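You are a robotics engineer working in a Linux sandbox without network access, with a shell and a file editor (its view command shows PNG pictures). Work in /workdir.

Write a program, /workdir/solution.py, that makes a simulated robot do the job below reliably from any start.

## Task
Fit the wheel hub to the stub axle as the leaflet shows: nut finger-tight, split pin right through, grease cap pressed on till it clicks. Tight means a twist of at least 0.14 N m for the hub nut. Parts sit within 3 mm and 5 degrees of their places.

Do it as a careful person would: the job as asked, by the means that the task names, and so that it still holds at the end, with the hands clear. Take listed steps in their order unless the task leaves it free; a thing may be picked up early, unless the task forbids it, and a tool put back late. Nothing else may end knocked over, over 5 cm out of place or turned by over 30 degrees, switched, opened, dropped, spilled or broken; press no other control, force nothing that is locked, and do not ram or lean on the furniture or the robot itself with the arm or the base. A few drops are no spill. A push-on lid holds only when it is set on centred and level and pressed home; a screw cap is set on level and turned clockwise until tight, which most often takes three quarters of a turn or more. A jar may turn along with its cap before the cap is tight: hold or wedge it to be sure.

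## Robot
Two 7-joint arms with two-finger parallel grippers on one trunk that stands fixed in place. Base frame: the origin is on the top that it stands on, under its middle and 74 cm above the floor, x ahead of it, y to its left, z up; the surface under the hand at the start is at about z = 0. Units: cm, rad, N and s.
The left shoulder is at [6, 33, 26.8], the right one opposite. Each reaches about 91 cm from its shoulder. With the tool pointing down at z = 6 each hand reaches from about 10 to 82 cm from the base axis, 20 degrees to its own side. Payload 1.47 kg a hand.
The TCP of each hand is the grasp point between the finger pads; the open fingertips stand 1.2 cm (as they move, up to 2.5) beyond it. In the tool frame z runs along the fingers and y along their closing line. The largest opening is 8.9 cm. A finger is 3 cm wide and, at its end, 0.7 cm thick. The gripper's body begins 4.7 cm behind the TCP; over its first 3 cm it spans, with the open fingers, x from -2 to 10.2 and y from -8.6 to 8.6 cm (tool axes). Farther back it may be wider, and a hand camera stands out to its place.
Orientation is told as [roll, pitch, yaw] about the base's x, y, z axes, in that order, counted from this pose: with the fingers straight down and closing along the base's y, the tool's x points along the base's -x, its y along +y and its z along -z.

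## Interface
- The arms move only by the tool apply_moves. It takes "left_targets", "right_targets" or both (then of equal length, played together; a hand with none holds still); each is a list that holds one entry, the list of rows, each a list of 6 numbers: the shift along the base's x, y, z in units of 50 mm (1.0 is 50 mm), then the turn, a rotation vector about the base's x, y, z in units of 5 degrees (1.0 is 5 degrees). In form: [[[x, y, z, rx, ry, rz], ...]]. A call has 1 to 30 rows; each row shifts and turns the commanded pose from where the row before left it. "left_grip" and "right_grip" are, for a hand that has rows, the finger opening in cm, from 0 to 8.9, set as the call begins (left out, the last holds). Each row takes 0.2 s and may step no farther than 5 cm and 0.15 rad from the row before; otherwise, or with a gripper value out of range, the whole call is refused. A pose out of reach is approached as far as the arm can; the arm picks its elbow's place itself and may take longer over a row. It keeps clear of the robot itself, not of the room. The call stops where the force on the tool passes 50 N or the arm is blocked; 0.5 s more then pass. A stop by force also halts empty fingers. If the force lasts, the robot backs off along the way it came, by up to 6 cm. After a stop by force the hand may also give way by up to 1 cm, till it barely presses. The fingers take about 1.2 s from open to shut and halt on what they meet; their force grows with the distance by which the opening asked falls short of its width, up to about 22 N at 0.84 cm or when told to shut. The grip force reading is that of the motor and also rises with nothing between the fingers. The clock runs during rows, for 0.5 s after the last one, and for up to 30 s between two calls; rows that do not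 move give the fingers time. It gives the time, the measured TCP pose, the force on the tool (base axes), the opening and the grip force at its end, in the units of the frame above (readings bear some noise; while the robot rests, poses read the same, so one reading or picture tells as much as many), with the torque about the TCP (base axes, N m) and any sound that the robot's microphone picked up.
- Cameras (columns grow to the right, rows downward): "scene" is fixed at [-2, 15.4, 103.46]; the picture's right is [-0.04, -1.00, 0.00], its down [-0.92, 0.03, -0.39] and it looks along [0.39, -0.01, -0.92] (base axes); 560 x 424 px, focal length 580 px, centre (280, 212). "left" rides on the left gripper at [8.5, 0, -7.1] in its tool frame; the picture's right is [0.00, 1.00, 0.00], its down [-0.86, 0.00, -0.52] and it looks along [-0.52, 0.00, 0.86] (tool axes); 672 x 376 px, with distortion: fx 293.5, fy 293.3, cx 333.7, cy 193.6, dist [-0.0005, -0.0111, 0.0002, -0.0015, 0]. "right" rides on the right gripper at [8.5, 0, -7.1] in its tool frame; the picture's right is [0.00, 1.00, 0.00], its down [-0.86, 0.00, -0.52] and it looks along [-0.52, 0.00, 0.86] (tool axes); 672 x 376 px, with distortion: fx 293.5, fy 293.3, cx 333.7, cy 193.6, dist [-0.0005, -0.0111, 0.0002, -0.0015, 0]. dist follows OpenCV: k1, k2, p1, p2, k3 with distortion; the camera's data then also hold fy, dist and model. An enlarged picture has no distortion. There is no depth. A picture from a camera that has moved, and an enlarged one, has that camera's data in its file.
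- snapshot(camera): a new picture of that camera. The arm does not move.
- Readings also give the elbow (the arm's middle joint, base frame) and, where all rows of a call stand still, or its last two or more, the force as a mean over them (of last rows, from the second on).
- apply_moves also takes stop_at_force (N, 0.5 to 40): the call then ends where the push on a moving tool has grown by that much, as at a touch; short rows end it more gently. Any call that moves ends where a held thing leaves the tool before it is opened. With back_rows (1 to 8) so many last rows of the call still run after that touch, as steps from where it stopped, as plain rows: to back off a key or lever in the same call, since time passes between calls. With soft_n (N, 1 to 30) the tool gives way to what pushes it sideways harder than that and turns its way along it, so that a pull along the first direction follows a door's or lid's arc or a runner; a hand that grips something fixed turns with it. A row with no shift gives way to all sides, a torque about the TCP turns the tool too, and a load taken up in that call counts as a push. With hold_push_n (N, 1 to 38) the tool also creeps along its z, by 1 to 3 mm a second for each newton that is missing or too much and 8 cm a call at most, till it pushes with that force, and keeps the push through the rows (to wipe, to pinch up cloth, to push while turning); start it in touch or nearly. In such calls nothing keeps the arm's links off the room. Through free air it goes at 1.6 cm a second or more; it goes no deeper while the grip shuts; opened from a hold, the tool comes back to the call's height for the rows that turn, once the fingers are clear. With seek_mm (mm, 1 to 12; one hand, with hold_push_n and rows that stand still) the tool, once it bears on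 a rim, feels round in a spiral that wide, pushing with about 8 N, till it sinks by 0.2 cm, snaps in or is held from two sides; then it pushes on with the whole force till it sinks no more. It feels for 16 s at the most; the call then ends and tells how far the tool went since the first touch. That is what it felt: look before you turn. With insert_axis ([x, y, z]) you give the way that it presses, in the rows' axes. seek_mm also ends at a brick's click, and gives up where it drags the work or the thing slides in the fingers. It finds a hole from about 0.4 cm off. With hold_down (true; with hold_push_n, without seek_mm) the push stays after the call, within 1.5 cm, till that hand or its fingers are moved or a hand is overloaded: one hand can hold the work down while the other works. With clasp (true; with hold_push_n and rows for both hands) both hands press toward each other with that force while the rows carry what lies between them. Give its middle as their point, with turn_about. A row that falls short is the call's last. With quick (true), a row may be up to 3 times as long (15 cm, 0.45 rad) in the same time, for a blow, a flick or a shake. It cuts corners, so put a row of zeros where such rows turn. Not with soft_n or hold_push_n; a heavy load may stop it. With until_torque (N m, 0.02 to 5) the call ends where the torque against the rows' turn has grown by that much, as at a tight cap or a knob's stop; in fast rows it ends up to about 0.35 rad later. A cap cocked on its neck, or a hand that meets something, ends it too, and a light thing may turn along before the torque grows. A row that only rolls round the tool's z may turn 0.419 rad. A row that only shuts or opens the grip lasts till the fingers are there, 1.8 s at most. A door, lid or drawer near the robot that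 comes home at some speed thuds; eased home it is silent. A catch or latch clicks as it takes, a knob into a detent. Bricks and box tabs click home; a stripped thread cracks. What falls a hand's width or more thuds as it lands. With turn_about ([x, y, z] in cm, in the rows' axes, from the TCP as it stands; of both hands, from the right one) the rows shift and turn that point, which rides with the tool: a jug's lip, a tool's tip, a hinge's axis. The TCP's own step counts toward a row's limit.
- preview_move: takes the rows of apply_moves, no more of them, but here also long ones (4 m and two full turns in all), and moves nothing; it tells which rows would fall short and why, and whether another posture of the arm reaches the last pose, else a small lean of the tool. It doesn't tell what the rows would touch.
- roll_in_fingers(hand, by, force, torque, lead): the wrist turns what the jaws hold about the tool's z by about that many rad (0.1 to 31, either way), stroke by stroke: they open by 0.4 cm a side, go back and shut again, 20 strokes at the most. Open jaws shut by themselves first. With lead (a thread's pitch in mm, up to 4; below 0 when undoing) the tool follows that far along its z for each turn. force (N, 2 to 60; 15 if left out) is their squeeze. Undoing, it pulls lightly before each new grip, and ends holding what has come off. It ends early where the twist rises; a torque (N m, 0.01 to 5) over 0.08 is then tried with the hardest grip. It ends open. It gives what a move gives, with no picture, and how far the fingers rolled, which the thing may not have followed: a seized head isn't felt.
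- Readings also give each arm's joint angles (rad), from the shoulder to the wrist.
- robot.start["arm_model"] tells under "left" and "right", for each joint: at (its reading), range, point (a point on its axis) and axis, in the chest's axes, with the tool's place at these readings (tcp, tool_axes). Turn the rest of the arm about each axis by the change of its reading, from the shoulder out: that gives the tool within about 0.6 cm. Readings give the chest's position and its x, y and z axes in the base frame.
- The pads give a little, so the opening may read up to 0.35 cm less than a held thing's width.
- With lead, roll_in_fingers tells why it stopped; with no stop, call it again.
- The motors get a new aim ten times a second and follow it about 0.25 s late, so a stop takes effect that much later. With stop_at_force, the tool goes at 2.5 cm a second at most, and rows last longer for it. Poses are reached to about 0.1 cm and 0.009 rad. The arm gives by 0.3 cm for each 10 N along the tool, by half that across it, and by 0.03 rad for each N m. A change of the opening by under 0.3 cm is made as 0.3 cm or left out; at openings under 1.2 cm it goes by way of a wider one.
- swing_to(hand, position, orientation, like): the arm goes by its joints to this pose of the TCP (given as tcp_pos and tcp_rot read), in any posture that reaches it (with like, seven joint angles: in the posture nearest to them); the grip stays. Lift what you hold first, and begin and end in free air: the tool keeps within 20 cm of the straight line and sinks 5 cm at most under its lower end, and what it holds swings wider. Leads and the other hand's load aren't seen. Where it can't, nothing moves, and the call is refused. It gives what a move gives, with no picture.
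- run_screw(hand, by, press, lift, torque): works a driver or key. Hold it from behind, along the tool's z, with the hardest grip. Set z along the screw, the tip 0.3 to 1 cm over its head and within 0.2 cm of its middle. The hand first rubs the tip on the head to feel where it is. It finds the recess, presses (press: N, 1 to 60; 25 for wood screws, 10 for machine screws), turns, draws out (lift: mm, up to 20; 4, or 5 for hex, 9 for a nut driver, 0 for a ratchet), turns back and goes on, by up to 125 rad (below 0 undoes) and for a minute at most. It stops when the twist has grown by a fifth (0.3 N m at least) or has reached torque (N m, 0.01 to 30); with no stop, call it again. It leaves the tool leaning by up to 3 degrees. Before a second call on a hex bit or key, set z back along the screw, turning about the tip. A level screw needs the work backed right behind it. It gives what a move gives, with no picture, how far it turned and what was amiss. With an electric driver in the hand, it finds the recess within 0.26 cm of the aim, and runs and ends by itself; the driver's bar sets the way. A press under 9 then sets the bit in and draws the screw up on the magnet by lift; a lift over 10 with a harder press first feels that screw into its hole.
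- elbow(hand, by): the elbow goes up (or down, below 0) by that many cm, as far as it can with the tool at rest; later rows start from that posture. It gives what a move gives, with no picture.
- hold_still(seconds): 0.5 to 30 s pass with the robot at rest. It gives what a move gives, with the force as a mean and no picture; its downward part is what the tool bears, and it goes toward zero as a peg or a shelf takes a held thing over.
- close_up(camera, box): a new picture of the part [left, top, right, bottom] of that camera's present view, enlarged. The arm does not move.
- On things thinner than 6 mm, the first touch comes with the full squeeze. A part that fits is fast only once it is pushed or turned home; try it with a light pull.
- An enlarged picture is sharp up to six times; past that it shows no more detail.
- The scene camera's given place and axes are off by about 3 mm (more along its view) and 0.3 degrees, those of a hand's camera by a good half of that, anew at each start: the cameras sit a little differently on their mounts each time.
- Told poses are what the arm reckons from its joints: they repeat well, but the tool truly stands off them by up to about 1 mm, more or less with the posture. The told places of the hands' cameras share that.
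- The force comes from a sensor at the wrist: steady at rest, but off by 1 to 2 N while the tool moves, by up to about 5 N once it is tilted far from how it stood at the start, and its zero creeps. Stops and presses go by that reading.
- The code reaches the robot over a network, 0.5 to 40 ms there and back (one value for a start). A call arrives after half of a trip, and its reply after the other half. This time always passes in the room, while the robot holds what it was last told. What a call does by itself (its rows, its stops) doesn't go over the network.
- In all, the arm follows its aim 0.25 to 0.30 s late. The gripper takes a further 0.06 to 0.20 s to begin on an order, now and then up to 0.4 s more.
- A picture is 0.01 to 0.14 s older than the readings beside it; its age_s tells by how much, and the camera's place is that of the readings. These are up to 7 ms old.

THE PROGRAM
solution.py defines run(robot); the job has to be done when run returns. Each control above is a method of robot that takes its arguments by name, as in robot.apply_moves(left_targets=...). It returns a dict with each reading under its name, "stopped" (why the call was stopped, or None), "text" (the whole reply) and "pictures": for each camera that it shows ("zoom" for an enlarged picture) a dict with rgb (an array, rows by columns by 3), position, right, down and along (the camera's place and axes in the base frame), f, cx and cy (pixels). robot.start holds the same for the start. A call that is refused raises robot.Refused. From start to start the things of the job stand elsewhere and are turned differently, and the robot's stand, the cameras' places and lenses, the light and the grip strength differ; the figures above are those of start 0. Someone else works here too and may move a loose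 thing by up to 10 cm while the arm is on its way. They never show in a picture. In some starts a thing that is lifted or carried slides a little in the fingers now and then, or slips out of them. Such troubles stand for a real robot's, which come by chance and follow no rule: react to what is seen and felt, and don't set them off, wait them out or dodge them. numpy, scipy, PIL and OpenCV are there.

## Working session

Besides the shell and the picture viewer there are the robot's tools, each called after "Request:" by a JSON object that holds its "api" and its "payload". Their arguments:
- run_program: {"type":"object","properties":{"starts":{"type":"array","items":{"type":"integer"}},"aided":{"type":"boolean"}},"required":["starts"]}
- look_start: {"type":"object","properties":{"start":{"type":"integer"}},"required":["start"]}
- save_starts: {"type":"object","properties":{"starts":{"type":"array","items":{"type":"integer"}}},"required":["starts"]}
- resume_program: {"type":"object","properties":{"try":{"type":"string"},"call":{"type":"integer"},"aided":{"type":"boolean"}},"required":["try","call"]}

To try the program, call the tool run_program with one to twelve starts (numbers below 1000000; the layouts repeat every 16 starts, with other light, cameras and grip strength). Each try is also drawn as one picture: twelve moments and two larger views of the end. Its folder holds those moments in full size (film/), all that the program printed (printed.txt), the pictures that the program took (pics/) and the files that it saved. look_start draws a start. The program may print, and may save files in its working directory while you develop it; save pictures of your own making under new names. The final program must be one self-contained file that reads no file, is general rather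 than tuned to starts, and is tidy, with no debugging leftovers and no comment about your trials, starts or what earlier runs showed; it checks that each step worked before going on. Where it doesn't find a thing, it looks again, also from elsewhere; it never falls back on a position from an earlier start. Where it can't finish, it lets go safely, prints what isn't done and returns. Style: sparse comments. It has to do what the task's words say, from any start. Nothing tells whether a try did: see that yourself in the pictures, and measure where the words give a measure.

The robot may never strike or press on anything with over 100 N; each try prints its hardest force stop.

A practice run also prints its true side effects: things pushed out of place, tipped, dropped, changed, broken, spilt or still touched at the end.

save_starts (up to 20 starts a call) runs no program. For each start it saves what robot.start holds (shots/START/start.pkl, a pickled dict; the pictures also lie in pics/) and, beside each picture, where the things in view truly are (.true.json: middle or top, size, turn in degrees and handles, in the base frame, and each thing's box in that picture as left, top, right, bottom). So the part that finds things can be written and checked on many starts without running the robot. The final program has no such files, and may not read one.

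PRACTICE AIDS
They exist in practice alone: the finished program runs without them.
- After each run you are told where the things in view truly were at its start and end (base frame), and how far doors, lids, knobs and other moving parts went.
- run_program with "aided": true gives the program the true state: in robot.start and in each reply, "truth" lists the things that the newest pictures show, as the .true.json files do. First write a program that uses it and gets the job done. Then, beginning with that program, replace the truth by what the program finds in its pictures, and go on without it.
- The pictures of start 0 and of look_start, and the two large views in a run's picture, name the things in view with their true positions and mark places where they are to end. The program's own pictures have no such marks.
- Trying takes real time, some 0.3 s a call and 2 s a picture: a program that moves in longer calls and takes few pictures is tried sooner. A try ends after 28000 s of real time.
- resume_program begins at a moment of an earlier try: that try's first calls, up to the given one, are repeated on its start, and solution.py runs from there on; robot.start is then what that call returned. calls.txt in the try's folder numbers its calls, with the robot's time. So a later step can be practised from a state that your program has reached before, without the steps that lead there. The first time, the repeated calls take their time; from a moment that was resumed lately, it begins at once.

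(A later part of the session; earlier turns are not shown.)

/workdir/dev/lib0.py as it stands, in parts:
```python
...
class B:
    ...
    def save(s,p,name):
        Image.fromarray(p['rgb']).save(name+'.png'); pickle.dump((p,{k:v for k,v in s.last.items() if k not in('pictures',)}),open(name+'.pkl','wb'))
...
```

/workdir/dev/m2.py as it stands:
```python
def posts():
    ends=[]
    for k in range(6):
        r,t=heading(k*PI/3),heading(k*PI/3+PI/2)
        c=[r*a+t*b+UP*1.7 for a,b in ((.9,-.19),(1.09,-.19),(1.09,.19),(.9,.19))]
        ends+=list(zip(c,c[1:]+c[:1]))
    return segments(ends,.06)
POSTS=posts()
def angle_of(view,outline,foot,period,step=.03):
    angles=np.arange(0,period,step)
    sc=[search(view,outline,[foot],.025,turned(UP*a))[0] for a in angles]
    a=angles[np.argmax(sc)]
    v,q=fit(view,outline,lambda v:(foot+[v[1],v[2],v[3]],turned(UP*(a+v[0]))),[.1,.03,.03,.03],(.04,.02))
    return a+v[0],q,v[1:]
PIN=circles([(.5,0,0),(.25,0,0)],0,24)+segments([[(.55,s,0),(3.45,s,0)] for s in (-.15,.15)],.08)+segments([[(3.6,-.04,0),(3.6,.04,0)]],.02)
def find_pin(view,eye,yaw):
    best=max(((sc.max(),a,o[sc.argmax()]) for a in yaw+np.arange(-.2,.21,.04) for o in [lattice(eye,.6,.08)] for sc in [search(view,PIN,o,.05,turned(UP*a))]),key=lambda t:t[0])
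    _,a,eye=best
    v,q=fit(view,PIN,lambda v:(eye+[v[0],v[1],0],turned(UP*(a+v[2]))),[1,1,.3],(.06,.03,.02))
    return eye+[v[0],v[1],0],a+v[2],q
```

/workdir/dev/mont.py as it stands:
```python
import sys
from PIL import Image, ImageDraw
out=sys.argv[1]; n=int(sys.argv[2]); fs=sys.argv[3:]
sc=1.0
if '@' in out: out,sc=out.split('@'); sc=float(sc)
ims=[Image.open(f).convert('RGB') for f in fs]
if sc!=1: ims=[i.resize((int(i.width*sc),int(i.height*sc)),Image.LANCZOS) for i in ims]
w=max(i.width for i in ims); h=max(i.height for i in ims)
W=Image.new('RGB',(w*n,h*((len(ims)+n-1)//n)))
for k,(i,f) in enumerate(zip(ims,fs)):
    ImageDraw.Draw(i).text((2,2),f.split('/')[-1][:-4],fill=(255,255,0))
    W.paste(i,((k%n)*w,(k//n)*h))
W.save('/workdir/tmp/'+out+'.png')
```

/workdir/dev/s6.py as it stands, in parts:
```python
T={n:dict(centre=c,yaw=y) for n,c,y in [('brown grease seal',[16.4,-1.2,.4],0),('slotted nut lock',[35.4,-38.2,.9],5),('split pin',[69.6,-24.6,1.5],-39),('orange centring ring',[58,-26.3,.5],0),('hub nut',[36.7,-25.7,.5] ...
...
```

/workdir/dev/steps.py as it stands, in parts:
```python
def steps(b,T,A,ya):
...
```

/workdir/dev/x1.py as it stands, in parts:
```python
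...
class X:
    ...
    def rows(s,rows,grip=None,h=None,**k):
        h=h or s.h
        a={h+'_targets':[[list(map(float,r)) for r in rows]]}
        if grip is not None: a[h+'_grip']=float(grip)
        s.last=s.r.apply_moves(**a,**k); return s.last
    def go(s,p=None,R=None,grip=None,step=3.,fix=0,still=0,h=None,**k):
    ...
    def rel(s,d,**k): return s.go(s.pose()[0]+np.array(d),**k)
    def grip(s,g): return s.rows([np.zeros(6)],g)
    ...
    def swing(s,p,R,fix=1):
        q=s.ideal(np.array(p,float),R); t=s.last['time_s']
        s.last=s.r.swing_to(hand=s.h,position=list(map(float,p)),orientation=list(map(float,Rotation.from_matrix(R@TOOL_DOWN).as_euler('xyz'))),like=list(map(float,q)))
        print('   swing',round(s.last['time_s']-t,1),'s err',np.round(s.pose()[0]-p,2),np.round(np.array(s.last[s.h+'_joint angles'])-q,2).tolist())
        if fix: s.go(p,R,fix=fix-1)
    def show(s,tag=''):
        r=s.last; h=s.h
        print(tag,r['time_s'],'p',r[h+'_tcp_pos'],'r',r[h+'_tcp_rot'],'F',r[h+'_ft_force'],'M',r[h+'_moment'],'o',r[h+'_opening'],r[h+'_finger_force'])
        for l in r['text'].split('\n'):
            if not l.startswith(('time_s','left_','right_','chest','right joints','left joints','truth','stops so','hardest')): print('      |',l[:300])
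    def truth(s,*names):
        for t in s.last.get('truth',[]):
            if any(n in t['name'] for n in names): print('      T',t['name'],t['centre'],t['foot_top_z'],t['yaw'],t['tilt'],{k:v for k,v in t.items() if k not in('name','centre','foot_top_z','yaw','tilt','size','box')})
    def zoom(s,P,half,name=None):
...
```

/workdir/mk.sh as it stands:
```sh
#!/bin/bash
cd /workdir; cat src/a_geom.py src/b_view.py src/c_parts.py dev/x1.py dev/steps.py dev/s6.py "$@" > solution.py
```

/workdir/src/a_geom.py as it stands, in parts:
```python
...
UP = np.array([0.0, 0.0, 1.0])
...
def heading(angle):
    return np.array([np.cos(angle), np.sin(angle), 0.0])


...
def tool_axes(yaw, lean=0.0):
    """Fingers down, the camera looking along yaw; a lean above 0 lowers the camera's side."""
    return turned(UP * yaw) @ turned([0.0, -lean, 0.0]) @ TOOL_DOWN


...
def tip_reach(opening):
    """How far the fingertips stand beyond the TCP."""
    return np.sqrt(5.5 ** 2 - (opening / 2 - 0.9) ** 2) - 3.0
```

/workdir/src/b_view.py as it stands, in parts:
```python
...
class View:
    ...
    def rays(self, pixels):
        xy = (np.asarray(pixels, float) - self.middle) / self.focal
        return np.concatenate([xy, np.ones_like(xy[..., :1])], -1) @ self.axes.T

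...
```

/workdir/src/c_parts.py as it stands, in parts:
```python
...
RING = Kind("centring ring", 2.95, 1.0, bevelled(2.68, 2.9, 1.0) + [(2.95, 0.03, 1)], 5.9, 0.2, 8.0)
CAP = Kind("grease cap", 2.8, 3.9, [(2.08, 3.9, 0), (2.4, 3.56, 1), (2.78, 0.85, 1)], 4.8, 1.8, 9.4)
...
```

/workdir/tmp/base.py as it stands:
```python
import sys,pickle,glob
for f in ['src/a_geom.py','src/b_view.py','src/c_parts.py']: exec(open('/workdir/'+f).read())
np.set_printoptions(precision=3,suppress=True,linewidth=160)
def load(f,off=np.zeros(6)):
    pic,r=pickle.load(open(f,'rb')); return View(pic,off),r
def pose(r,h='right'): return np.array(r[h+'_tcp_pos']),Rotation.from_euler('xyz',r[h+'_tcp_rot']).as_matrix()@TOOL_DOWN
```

View /workdir/tmp/m.png

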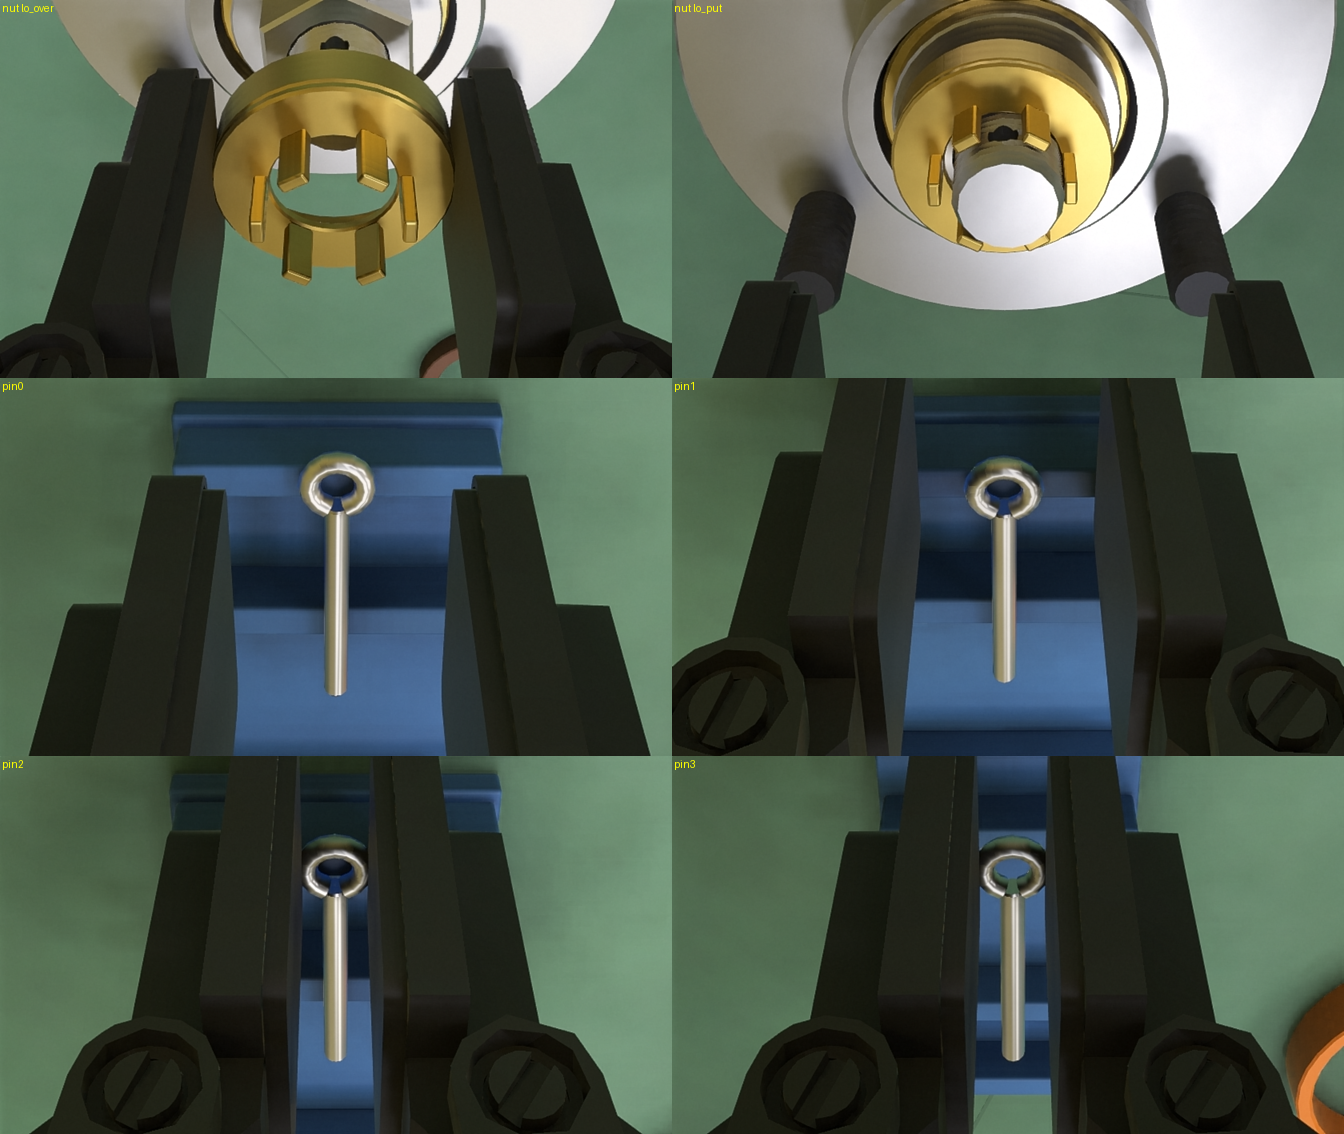

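```bash
cd /workdir && python3 -c "
from PIL import Image
W=Image.new('RGB',(1400,1000))
for k,n in enumerate(['pin1','pin3']):
    i=Image.open(f'runs/013_start6/{n}.png'); W.paste(i.crop((200,0,480,378)).resize((700,945),Image.LANCZOS).point(lambda v:int(255*(v/255)**.55)),(700*k,0))
W.save('tmp/m.png')"
```

```text
(no output)
```

View /workdir/tmp/m.png

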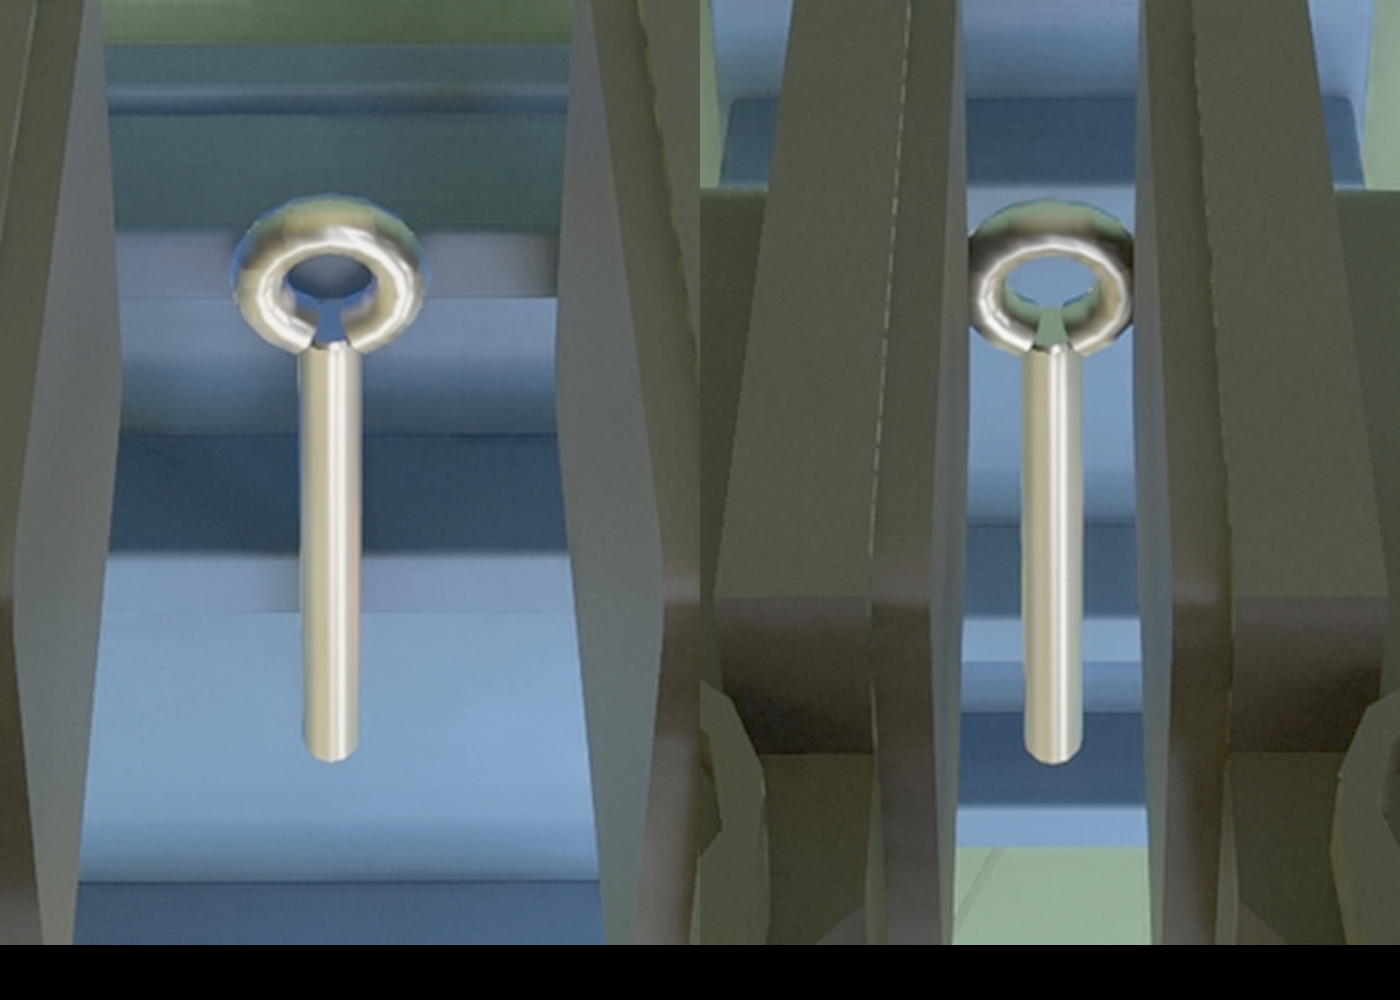

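```bash
cd /workdir && cat > tmp/t3.py <<'E'
exec(open('/workdir/tmp/base.py').read())
OFF=np.array([-.015,-.0986,-.141,-2e-4,1.1e-3,-7e-4])
def pair(a,b,w):
    ra,rb=[R.T@v.rays(np.array(q)/2.5+[200,0]-.5) for q in (a,b)]; c=R.T@(v.place-p)
    t=w/(rb[1]-ra[1]); print(c+ra*t,c+rb*t)
for n in ('pin0','pin1','pin2','pin3'):
    v,r=load(f'runs/013_start6/{n}.pkl',OFF); p,R=pose(r); print(n,p,v.told_place-p-R@[8.5,0,-7.1])
v,r=load('runs/013_start6/pin1.pkl',OFF); p,R=pose(r); v.place=v.place-[.075,.115,.025]
pair((121,385),(556,385),2.2)
pair((229,272),(432,272),1.0)
pair((15,610),(662,610),2.2)
E
python3 tmp/t3.py
```

```text
pin0 [ 71.55 -26.21   7.01] [0.084 0.097 0.007]
pin1 [ 71.53 -26.18   4.15] [0.062 0.118 0.01 ]
pin2 [ 71.52 -26.18   4.15] [0.062 0.118 0.02 ]
pin3 [ 71.45 -26.23   7.1 ] [0.102 0.108 0.   ]
[-1.436 -1.08   2.403] [-1.436  1.12   2.401]
[-0.698 -0.52   2.442] [-0.698  0.48   2.441]
[ 1.212 -1.09  -1.124] [ 1.212  1.11  -1.126]
```

```bash
cd /workdir && cat > dev/e8.py <<'E'
def run(robot):
    h='right'; b=X(robot,h); b.off=OFF
    R=tool_axes(ya); u=heading(ya)
    b.rel(UP*12)
    def at(tip,z=12.4): return A-u*(tip+4.6)+UP*(z+2.7)
    b.swing(at(1.6)+UP*5,R,fix=0); b.go(at(1.6),R,fix=3); b.show('before')
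    b.zoom(A-u*2+UP*12.4,2.5,'ins0'); b.truth('pin')
    for k,tip in enumerate([.9,.3,-.8,-2.4]):
        r=b.go(at(tip),R,step=.15,stop_at_force=5); b.show(f'tip {tip}'); print('    tip at',(A-b.pose()[0])@u-4.6, 'side',(A-b.pose()[0])@R[:,1])
        b.zoom(A-u*1+UP*12.4,2.5,f'ins{k+1}'); b.truth('pin','lock')
        if r['stopped']: break
    b.grip(2.0); b.zoom(A-u*1+UP*12.4,2.5,'ins8'); b.truth('pin','lock')
    b.rel(UP*3); b.zoom(A+UP*12.4,2.5,'ins9'); b.truth('pin','lock')
    F=np.array([46.,-30,0])
    b.go(F+UP*19); b.go(F+UP*4,R)
    for g in (0,1.0,2.2,3.3,5.5):
        b.grip(g)
        for f in (2,6):
            b.go(F+UP*3.2,R); b.go(F+UP*1.6,R,step=.15,stop_at_force=f); print('touch',g,f,b.last['right_opening'],b.pose()[0],b.last['right_ft_force'],b.last['stopped'][:20] if b.last['stopped'] else None, tip_reach(g))
        b.go(F+UP*3.2,R)
E
./mk.sh dev/m2.py dev/e8.py
```

```text
(no output)
```

Request:
{"api": "resume_program", "payload": {"try": "013_start6", "call": 197, "aided": true}}

```text
start 6: the program ran to its end; ended at 464 s after 48 calls; force stops 0; side effects: none; picture: runs/014_start6/film.png
truly, at the start (base frame, cm): brown grease seal middle [17.1, -1.2, 0.4], turned 71.0 degrees; large taper bearing middle [44.1, -20.9, 0.8], turned -22.0 degrees; black bearing spacer middle [25.9, -20.8, 1.1], turned 67.0 degrees; wheel hub middle [30.1, -6.7, 2.7], turned -142.0 degrees; small taper bearing middle [37.8, 0.9, 0.7], turned 130.0 degrees; thrust washer middle [64.8, -20.6, 1.5], turned -39.0 degrees; slotted nut lock middle [35.4, -38.2, 0.9], turned 5.0 degrees; split pin middle [69.6, -24.6, 1.5], turned -39.0 degrees; orange centring ring middle [58.0, -26.3, 0.5], turned -162.0 degrees; hub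 nut middle [36.7, -25.7, 0.5], turned -160.0 degrees; grease cap middle [48.8, -13.5, 1.9], turned -60.0 degrees; leaflet middle [54.7, 10.0, 13.3], turned -50.0 degrees; ribbed parts rest middle [67.4, -22.7, 0.7], turned -39.0 degrees
truly, at the end (base frame, cm): brown grease seal middle [16.4, -1.2, 0.4], turned 78.0 degrees; wheel hub middle [36.8, -15.5, 7.8], turned 129.0 degrees; small taper bearing middle [36.8, -15.5, 9.5], turned 155.0 degrees; thrust washer middle [36.8, -15.6, 10.4], turned -35.0 degrees; slotted nut lock middle [36.8, -15.5, 11.9], turned -49.0 degrees; split pin middle [37.0, -15.8, 12.3], turned -50.0 degrees; orange centring ring middle [58.0, -26.3, 0.5], turned -162.0 degrees; hub nut middle [36.8, -15.6, 11.2], turned 163.0 degrees; grease cap middle [48.8, -13.5, 1.9], turned -60.0 degrees; ribbed parts rest middle [67.4, -22.7, 0.7], turned -40.0 degrees; leaflet middle [54.7, 10.0, 13.3], turned -50.0 degrees
o 0.96 27.8
    tip at 0.8627312747465083 side -0.07359361321736704
      T slotted nut lock [36.8, -15.5, 11.9] [11.0, 12.7] -50.0 0 {}
      T split pin [38.7, -17.9, 12.6] [12.4, 12.7] -50.0 0 {}
tip 0.3 416.9 p [39.93, -19.32, 15.09] r [-0.003, 0.007, 2.262] F [0.7, -0.3, -0.4] M [0.02, 0.09, 0.01] o 0.96 28.0
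    tip at 0.29823091971522153 side -0.030705978990819713
      T slotted nut lock [36.8, -15.5, 11.9] [11.0, 12.7] -50.0 0 {}
      T split pin [38.4, -17.5, 12.5] [12.2, 12.8] -50.0 3 {}
tip -0.8 419.2 p [39.22, -18.42, 15.08] r [0.0, -0.001, 2.271] F [1.2, 0.0, -0.1] M [0.03, 0.19, 0.0] o 0.96 27.4
    tip at -0.8475882819693012 side 0.003911315112589341
      T slotted nut lock [36.8, -15.5, 11.9] [11.0, 12.7] -50.0 0 {}
      T split pin [37.7, -16.6, 12.4] [12.1, 12.8] -50.0 5 {}
tip -2.4 422.0 p [38.47, -17.54, 15.06] r [0.0, 0.0, 2.269] F [0.6, 0.7, -1.0] M [0.13, 0.21, 0.01] o 0.96 28.0
      | stopped in row 11 (right hand): the force on the tool changed by as much as was asked; the commanded pose now lies on the row's line, as far along as the tool got
    tip at -2.003798099178909 side -0.004968920702487899
      T slotted nut lock [36.8, -15.5, 11.9] [11.0, 12.7] -49.0 0 {}
      T split pin [36.9, -15.7, 12.3] [11.9, 12.7] -50.0 7 {}
      T slotted nut lock [36.8, -15.5, 11.9] [11.0, 12.7] -49.0 0 {}
      T split pin [37.0, -15.8, 12.3] [11.8, 12.8] -50.0 13 {}
      T slotted nut lock [36.8, -15.5, 11.9] [11.0, 12.7] -49.0 0 {}
      T split pin [37.0, -15.8, 12.3] [11.8, 12.8] -50.0 13 {}
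touch 0 2 0.0 [ 46.01 -29.96   2.63] [0.5, -0.5, 0.0] stopped in row 6 (ri 2.4258639865002145
touch 0 6 0.0 [ 46.02 -29.99   2.65] [0.2, -0.2, 0.5] stopped in row 7 (ri 2.4258639865002145
touch 1.0 2 1.0 [ 46.01 -30.     2.72] [0.4, -0.4, 0.3] stopped in row 6 (ri 2.4854352607609913
touch 1.0 6 1.0 [ 46.02 -29.98   2.71] [0.4, -0.7, 0.6] stopped in row 7 (ri 2.4854352607609913
touch 2.2 2 2.2 [ 45.98 -30.03   2.73] [0.5, -0.4, 0.4] stopped in row 6 (ri 2.496362433464518
touch 2.2 6 2.2 [ 46.01 -29.94   2.73] [0.5, -0.7, 0.8] stopped in row 7 (ri 2.496362433464518
touch 3.3 2 3.28 [ 45.97 -29.98   2.68] [0.5, -0.7, 0.1] stopped in row 5 (ri 2.4486236794258422
touch 3.3 6 3.28 [ 46.06 -29.97   2.69] [0.5, -0.1, 0.0] stopped in row 8 (ri 2.4486236794258422
touch 5.5 2 5.48 [ 46.07 -29.96   2.45] [0.2, -0.3, 0.4] stopped in row 8 (ri 2.1795270054320595
touch 5.5 6 5.48 [ 45.99 -29.95   2.4 ] [0.2, -0.3, 0.4] stopped in row 9 (ri 2.1795270054320595
```

```bash
cd /workdir/runs/014_start6 && python3 ../../dev/mont.py m 2 ins0.png ins1.png ins3.png ins4.png ins8.png ins9.png; head -12 printed.txt; sed -n 197,225p calls.txt
```

```text
   swing 3.0 s err [0.1  0.04 0.03] [-0.05, 0.0, 0.05, -0.0, 0.02, 0.0, -0.02]
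before 413.7 p [40.78, -20.3, 15.1] r [0.0, -0.002, 2.271] F [0.8, -0.3, -0.1] M [0.05, 0.13, 0.03] o 0.96 28.0
      T split pin [39.2, -18.5, 12.6] [12.4, 12.7] -50.0 0 {}
tip 0.9 415.4 p [40.26, -19.78, 15.06] r [0.0, -0.002, 2.271] F [0.7, -0.4, -0.2] M [0.06, 0.11, 0.01] o 0.96 27.8
    tip at 0.8627312747465083 side -0.07359361321736704
      T slotted nut lock [36.8, -15.5, 11.9] [11.0, 12.7] -50.0 0 {}
      T split pin [38.7, -17.9, 12.6] [12.4, 12.7] -50.0 0 {}
tip 0.3 416.9 p [39.93, -19.32, 15.09] r [-0.003, 0.007, 2.262] F [0.7, -0.3, -0.4] M [0.02, 0.09, 0.01] o 0.96 28.0
    tip at 0.29823091971522153 side -0.030705978990819713
      T slotted nut lock [36.8, -15.5, 11.9] [11.0, 12.7] -50.0 0 {}
      T split pin [38.4, -17.5, 12.5] [12.2, 12.8] -50.0 3 {}
tip -0.8 419.2 p [39.22, -18.42, 15.08] r [0.0, -0.001, 2.271] F [1.2, 0.0, -0.1] M [0.03, 0.19, 0.0] o 0.96 27.4
197 408.2 s close_up
198 409.7 s apply_moves
199 412.7 s swing_to
200 413.7 s apply_moves
201 413.7 s close_up
202 415.4 s apply_moves
203 415.4 s close_up
204 416.9 s apply_moves
205 416.9 s close_up
206 419.2 s apply_moves
207 419.2 s close_up
208 422.0 s apply_moves
209 422.0 s close_up
210 423.3 s apply_moves
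211 423.3 s close_up
212 424.4 s apply_moves
213 424.4 s close_up
214 426.1 s apply_moves
215 427.7 s apply_moves
216 428.8 s apply_moves
217 429.6 s apply_moves
218 431.4 s apply_moves
219 432.1 s apply_moves
220 434.1 s apply_moves
221 434.8 s apply_moves
222 436.0 s apply_moves
223 436.8 s apply_moves
224 438.4 s apply_moves
225 439.1 s apply_moves
```

View /workdir/tmp/m.png

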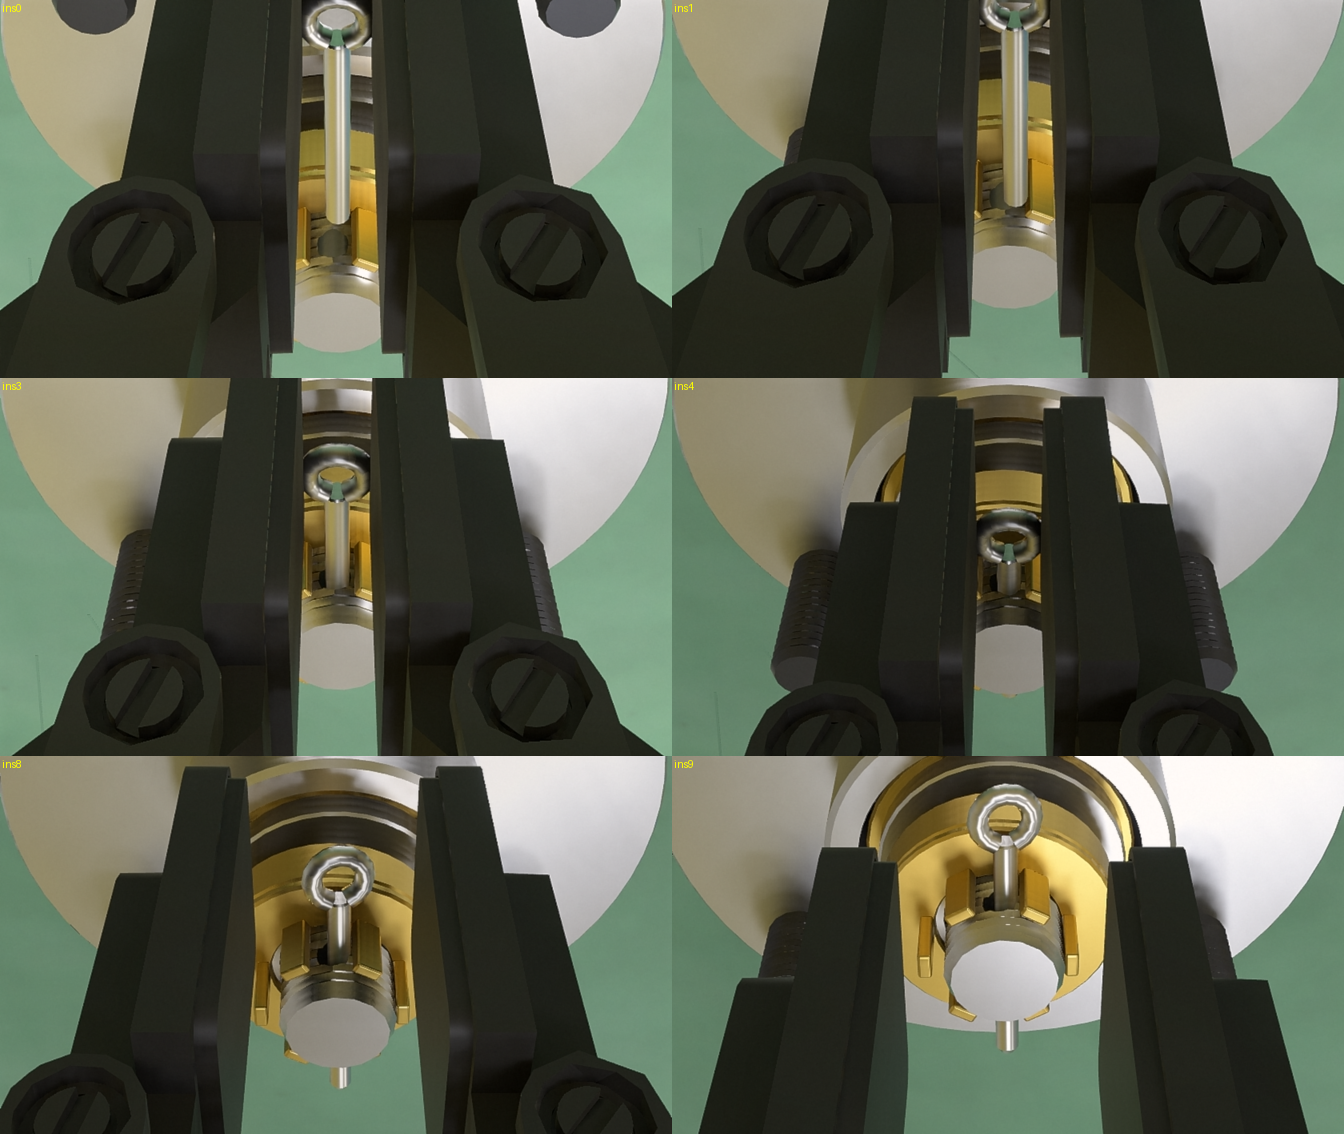

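View /workdir/runs/014_start6/film.png

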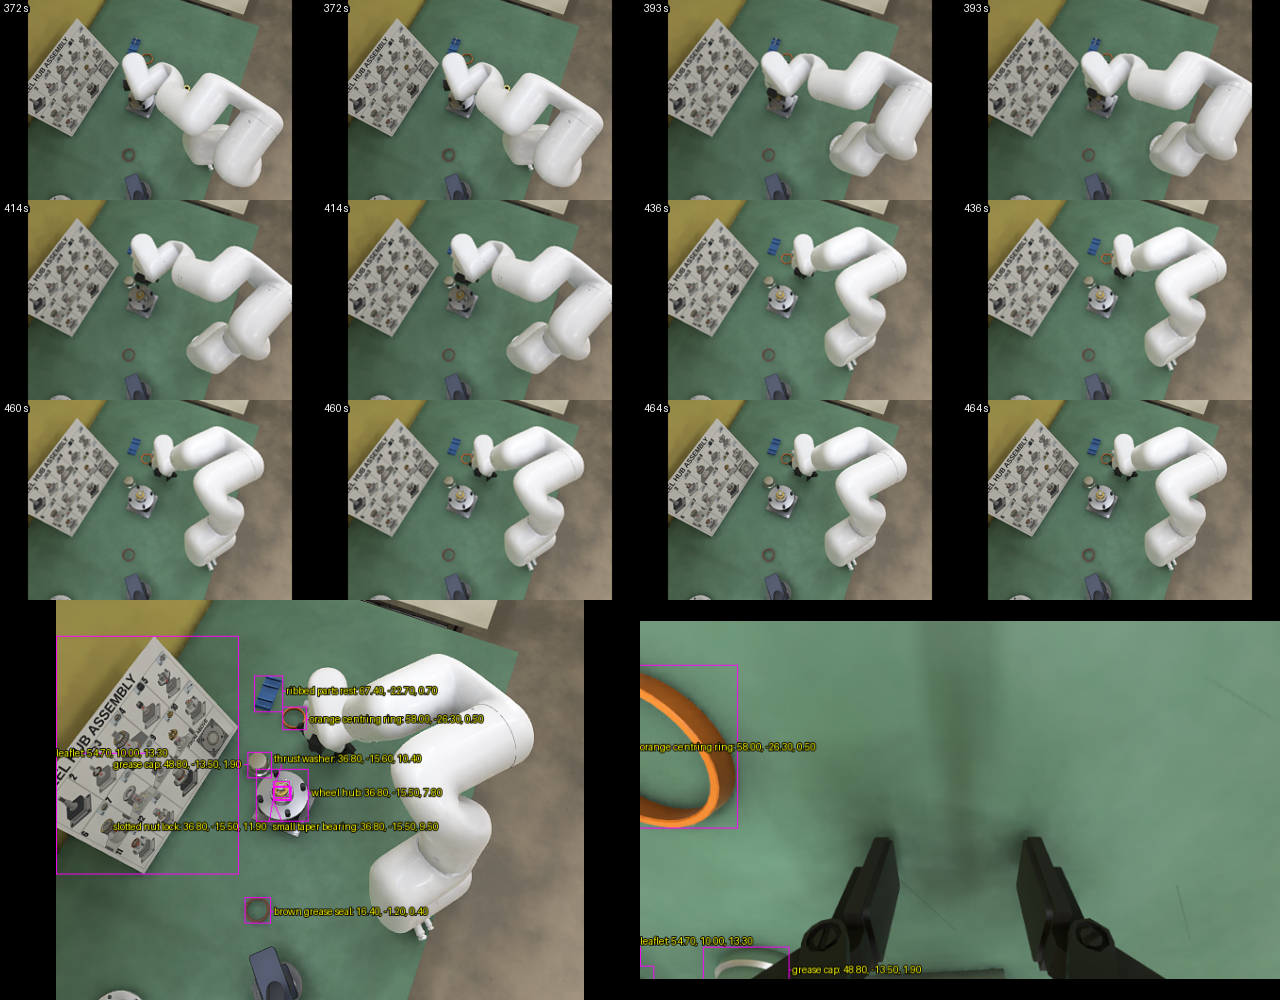

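```bash
cd /workdir && sed -i 's/(opening \/ 2 - 0.9) \*\* 2) - 3.0/(opening \/ 2 - 0.9) ** 2) - 2.77/' src/a_geom.py && cat > dev/e9.py <<'E'
def run(robot):
    h='right'; b=X(robot,h); b.off=OFF
    pick,put=steps(b,T,A,ya)
    R=tool_axes(ya); u=heading(ya)
    def at(tip,z=12.37): return A-u*(tip+4.6)+UP*(z+2.55)
    b.go(at(1.6),R,fix=2)
    for k,tip in enumerate([.3,-2.4]):
        r=b.go(at(tip),R,step=.15,stop_at_force=5); b.show(f'tip {tip}'); print('    tip at',(A-b.pose()[0])@u-4.6, 'side',(A-b.pose()[0])@R[:,1])
        b.zoom(A-u*1+UP*12.4,2.5,f'ins{k+1}'); b.truth('pin','lock')
        if r['stopped']: break
    b.rel(-UP*.12); b.show('low')
    b.grip(2.0); b.zoom(A-u*1+UP*12.4,2.5,'ins8'); b.truth('pin','lock')
    b.rel(UP*3); b.zoom(A+UP*12.4,2.5,'ins9'); b.truth('pin','lock')
    b.go(A-u*4.5+UP*18,R,grip=0,still=4); b.go(A-u*4.5+UP*(12.0+2.65),R,fix=1); b.go(A-u*3.0+UP*(12.0+2.65),R,step=.15,stop_at_force=2.5); b.show('pushed'); print((A-b.pose()[0])@u-1.5)
    b.rel(-u*.5); b.rel(UP*4); b.zoom(A+UP*12.4,2.5,'ins10'); b.truth('pin','lock')
    b.go(A+UP*20,R)
    name='orange centring ring'; rel=pick(RING,name); put(RING,name,rel,7.8)
    name='grease cap'; rel=pick(CAP,name); put(CAP,name,rel,9)
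    b.go(A+UP*19,R,grip=0,still=4); b.go(A+UP*15,R,step=.3,stop_at_force=5); b.show('on cap'); b.zoom(A+UP*12.4,3.5,'cap1'); b.truth('cap','ring')
    for f in (10,20,30,38):
        b.rows([np.zeros(6)]*10,hold_push_n=f); b.show(f'press {f}'); b.zoom(A+UP*12.4,3.5,f'cap{f}'); b.truth('cap')
        if 'click' in b.last['text']: break
    b.rel(UP*5);  b.zoom(A+UP*11,4,'cap99'); b.truth('cap','ring')
E
./mk.sh dev/m2.py dev/e9.py
```

```text
(no output)
```

Request:
{"api": "resume_program", "payload": {"try": "014_start6", "call": 200, "aided": true}}

```text
start 6: the program ran to its end; ended at 496 s after 73 calls; force stops 0; side effects: none; picture: runs/015_start6/film.png
truly, at the start (base frame, cm): brown grease seal middle [17.1, -1.2, 0.4], turned 71.0 degrees; large taper bearing middle [44.1, -20.9, 0.8], turned -22.0 degrees; black bearing spacer middle [25.9, -20.8, 1.1], turned 67.0 degrees; wheel hub middle [30.1, -6.7, 2.7], turned -142.0 degrees; small taper bearing middle [37.8, 0.9, 0.7], turned 130.0 degrees; thrust washer middle [64.8, -20.6, 1.5], turned -39.0 degrees; slotted nut lock middle [35.4, -38.2, 0.9], turned 5.0 degrees; split pin middle [69.6, -24.6, 1.5], turned -39.0 degrees; orange centring ring middle [58.0, -26.3, 0.5], turned -162.0 degrees; hub nut middle [36.7, -25.7, 0.5], turned -160.0 degrees; grease cap middle [48.8, -13.5, 1.9], turned -60.0 degrees; leaflet middle [54.7, 10.0, 13.3], turned -50.0 degrees; ribbed parts rest middle [67.4, -22.7, 0.7], turned -39.0 degrees
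truly, at the end (base frame, cm): brown grease seal middle [16.4, -1.2, 0.4], turned 78.0 degrees; wheel hub middle [36.8, -15.6, 7.8], turned 130.0 degrees; small taper bearing middle [36.8, -15.6, 9.5], turned 154.0 degrees; thrust washer middle [36.8, -15.6, 10.4], turned -36.0 degrees; slotted nut lock middle [36.7, -15.5, 11.9], turned -47.0 degrees; orange centring ring middle [36.8, -15.6, 8.6], turned 142.0 degrees; grease cap middle [36.8, -15.6, 11.6], turned -135.0 degrees; leaflet middle [54.7, 10.0, 13.3], turned -50.0 degrees; ribbed parts rest middle [67.4, -22.7, 0.7], turned -40.0 degrees
ong as the tool got
    foot [-1.230e-01 -1.000e-03  8.964e+00]
      T orange centring ring [36.8, -15.6, 9.5] [8.8, 10.3] 142.0 4 {}
   swing 2.4 s err [ 0.04  0.01 -0.04] [0.08, 0.0, -0.08, -0.0, 0.0, 0.0, 0.0]
grease cap [ 48.915 -13.665   0.061] 0.74 [48.8, -13.5, 1.9]
gripped 466.4 p [48.95, -13.65, 4.35] r [-0.004, -0.004, -2.715] F [0.1, -0.4, -0.3] M [0.09, 0.08, 0.01] o 4.88 27.2
   swing 2.3 s err [ 0.01 -0.02  0.  ] [-0.02, -0.0, 0.02, 0.0, 0.01, -0.0, -0.01]
over 473.7 p [36.83, -15.52, 17.86] r [-0.002, 0.002, 2.271] F [0.9, -0.3, -1.4] M [0.05, 0.14, 0.0] o 4.88 27.7
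    err [1.1000e-02 3.2000e-02 1.3571e+01]
      T grease cap [36.8, -15.5, 15.5] [13.5, 17.5] -134.0 1 {}
down 476.8 p [36.9, -15.56, 14.11] r [0.002, -0.005, 2.262] F [0.5, -0.4, 0.4] M [0.05, 0.14, 0.01] o 4.88 27.0
      | stopped in row 12 (right hand): the force on the tool changed by as much as was asked; the commanded pose now lies on the row's line, as far along as the tool got
    foot [4.900e-02 4.000e-03 9.821e+00]
      T grease cap [36.8, -15.6, 11.8] [9.8, 13.7] -135.0 0 {}
on cap 483.6 p [36.88, -15.41, 16.27] r [0.002, 0.0, 2.27] F [0.0, -0.8, 0.3] M [0.09, 0.11, -0.01] o 0.0 22.0
      | stopped in row 13 (right hand): the force on the tool changed by as much as was asked; the commanded pose now lies on the row's line, as far along as the tool got
      T small taper bearing [36.8, -15.5, 9.5] [8.8, 10.2] 155.0 0 {}
      T orange centring ring [36.7, -15.6, 8.6] [8.1, 9.1] 142.0 0 {}
      T grease cap [36.8, -15.6, 11.7] [9.8, 13.7] -135.0 0 {}
press 10 486.3 p [36.9, -15.42, 16.14] r [0.0, 0.0, 2.27] F [-3.6, -1.0, 9.8] M [0.04, 0.24, 0.01] o 0.0 22.1
      | heard: snap
      T grease cap [36.8, -15.6, 11.6] [9.7, 13.6] -135.0 0 {}
press 20 489.0 p [36.96, -15.39, 16.11] r [-0.003, 0.0, 2.27] F [-5.4, -3.1, 19.3] M [0.02, 0.35, 0.03] o 0.0 21.7
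      T grease cap [36.9, -15.5, 11.6] [9.7, 13.6] -135.0 1 {}
press 30 491.7 p [37.0, -15.36, 16.1] r [-0.005, 0.0, 2.27] F [-10.2, -5.7, 29.8] M [-0.03, 0.46, 0.02] o 0.0 22.1
      T grease cap [36.9, -15.5, 11.7] [9.7, 13.6] -135.0 1 {}
press 38 494.4 p [37.05, -15.35, 16.12] r [-0.003, 0.0, 2.27] F [-13.6, -7.4, 36.8] M [-0.07, 0.54, 0.02] o 0.0 21.5
      T grease cap [36.9, -15.5, 11.6] [9.7, 13.6] -135.0 1 {}
      T small taper bearing [36.8, -15.6, 9.5] [8.8, 10.2] 154.0 0 {}
      T orange centring ring [36.8, -15.6, 8.6] [8.1, 9.1] 142.0 0 {}
      T grease cap [36.8, -15.6, 11.6] [9.7, 13.6] -135.0 0 {}
```

```bash
cd /workdir/runs/015_start6 && head -42 printed.txt | cut -c1-200; python3 ../../dev/mont.py m 2 ins2.png ins9.png ins10.png centri_over.png centri_put.png grease_over.png cap1.png cap99.png
```

```text
tip 0.3 418.4 p [39.87, -19.25, 14.93] r [0.005, 0.002, 2.271] F [1.2, -0.2, -0.1] M [0.05, 0.15, 0.01] o 0.96 27.8
    tip at 0.20604055211569872 side -0.031673512899902216
      T slotted nut lock [36.8, -15.5, 11.9] [11.0, 12.7] -50.0 0 {}
      T split pin [38.3, -17.4, 12.4] [12.2, 12.6] -50.0 1 {}
tip -2.4 422.7 p [38.33, -17.45, 14.9] r [-0.003, 0.004, 2.267] F [3.2, -3.0, 0.2] M [0.01, 0.08, 0.01] o 0.96 28.3
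    tip at -2.1627323644157324 side -0.05436425786735669
      T slotted nut lock [36.7, -15.5, 11.9] [11.0, 12.8] -45.0 0 {}
      T split pin [36.8, -15.6, 12.4] [12.2, 12.6] -50.0 1 {}
low 423.6 p [38.35, -17.43, 14.86] r [-0.002, 0.004, 2.267] F [2.4, -3.9, 1.3] M [-0.01, 0.1, 0.03] o 0.96 27.6
      T slotted nut lock [36.7, -15.5, 11.9] [11.0, 12.7] -44.0 0 {}
      T split pin [36.8, -15.6, 12.3] [11.8, 12.7] -50.0 15 {}
      T slotted nut lock [36.7, -15.5, 11.9] [11.0, 12.7] -44.0 0 {}
      T split pin [36.8, -15.6, 12.3] [11.8, 12.7] -50.0 15 {}
pushed 432.3 p [38.92, -18.04, 14.67] r [0.002, 0.0, 2.269] F [1.3, -0.9, -0.3] M [0.03, 0.12, 0.02] o 0.0 21.9
      | stopped in row 11 (right hand): the force on the tool changed by as much as was asked; the commanded pose now lies on the row's line, as far along as the tool got
1.7684785467395248
      T slotted nut lock [36.7, -15.5, 11.9] [11.0, 12.7] -47.0 0 {}
      T split pin [36.6, -15.3, 12.2] [12.0, 12.5] -49.0 14 {}
   swing 2.2 s err [ 0.09  0.01 -0.06] [0.06, 0.0, -0.07, -0.0, 0.02, -0.0, -0.01]
orange centring ring [ 5.7949e+01 -2.6465e+01  4.5000e-02] 0.51 [58, -26.3, 0.5]
gripped 444.1 p [57.98, -26.36, 2.63] r [0.007, -0.003, -3.014] F [0.7, -0.6, -0.1] M [0.1, 0.13, 0.01] o 5.92 27.0
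   swing 2.3 s err [-0.    0.06 -0.01] [-0.02, -0.0, 0.02, 0.0, 0.01, -0.0, -0.01]
over 451.5 p [36.89, -15.53, 16.27] r [-0.002, 0.005, 2.264] F [0.9, -0.3, -0.3] M [0.05, 0.13, 0.02] o 5.92 27.0
    err [ 1.0000e-02 -1.3000e-02  1.3684e+01]
      T orange centring ring [36.9, -15.6, 14.3] [13.7, 14.8] 140.0 1 {}
down 455.0 p [36.77, -15.51, 11.55] r [0.004, 0.004, 2.264] F [-0.6, -0.9, -1.9] M [0.03, 0.11, 0.02] o 5.92 27.4
      | stopped in row 14 (right hand): the force on the tool changed by as much as was asked; the commanded pose now lies on the row's line, as far along as the tool got
    foot [-1.230e-01 -1.000e-03  8.964e+00]
      T orange centring ring [36.8, -15.6, 9.5] [8.8, 10.3] 142.0 4 {}
   swing 2.4 s err [ 0.04  0.01 -0.04] [0.08, 0.0, -0.08, -0.0, 0.0, 0.0, 0.0]
grease cap [ 48.915 -13.665   0.061] 0.74 [48.8, -13.5, 1.9]
gripped 466.4 p [48.95, -13.65, 4.35] r [-0.004, -0.004, -2.715] F [0.1, -0.4, -0.3] M [0.09, 0.08, 0.01] o 4.88 27.2
   swing 2.3 s err [ 0.01 -0.02  0.  ] [-0.02, -0.0, 0.02, 0.0, 0.01, -0.0, -0.01]
over 473.7 p [36.83, -15.52, 17.86] r [-0.002, 0.002, 2.271] F [0.9, -0.3, -1.4] M [0.05, 0.14, 0.0] o 4.88 27.7
    err [1.1000e-02 3.2000e-02 1.3571e+01]
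      T grease cap [36.8, -15.5, 15.5] [13.5, 17.5] -134.0 1 {}
down 476.8 p [36.9, -15.56, 14.11] r [0.002, -0.005, 2.262] F [0.5, -0.4, 0.4] M [0.05, 0.14, 0.01] o 4.88 27.0
      | stopped in row 12 (right hand): the force on the tool changed by as much as was asked; the commanded pose now lies on the row's line, as far along as the tool got
    foot [4.900e-02 4.000e-03 9.821e+00]
      T grease cap [36.8, -15.6, 11.8] [9.8, 13.7] -135.0 0 {}
on cap 483.6 p [36.88, -15.41, 16.27] r [0.002, 0.0, 2.27] F [0.0, -0.8, 0.3] M [0.09, 0.11, -0.01] o 0.0 22.0
      | stopped in row 13 (right hand): the force on the tool changed by as much as was asked; the commanded pose now lies on the row's line, as far along as the tool got
```

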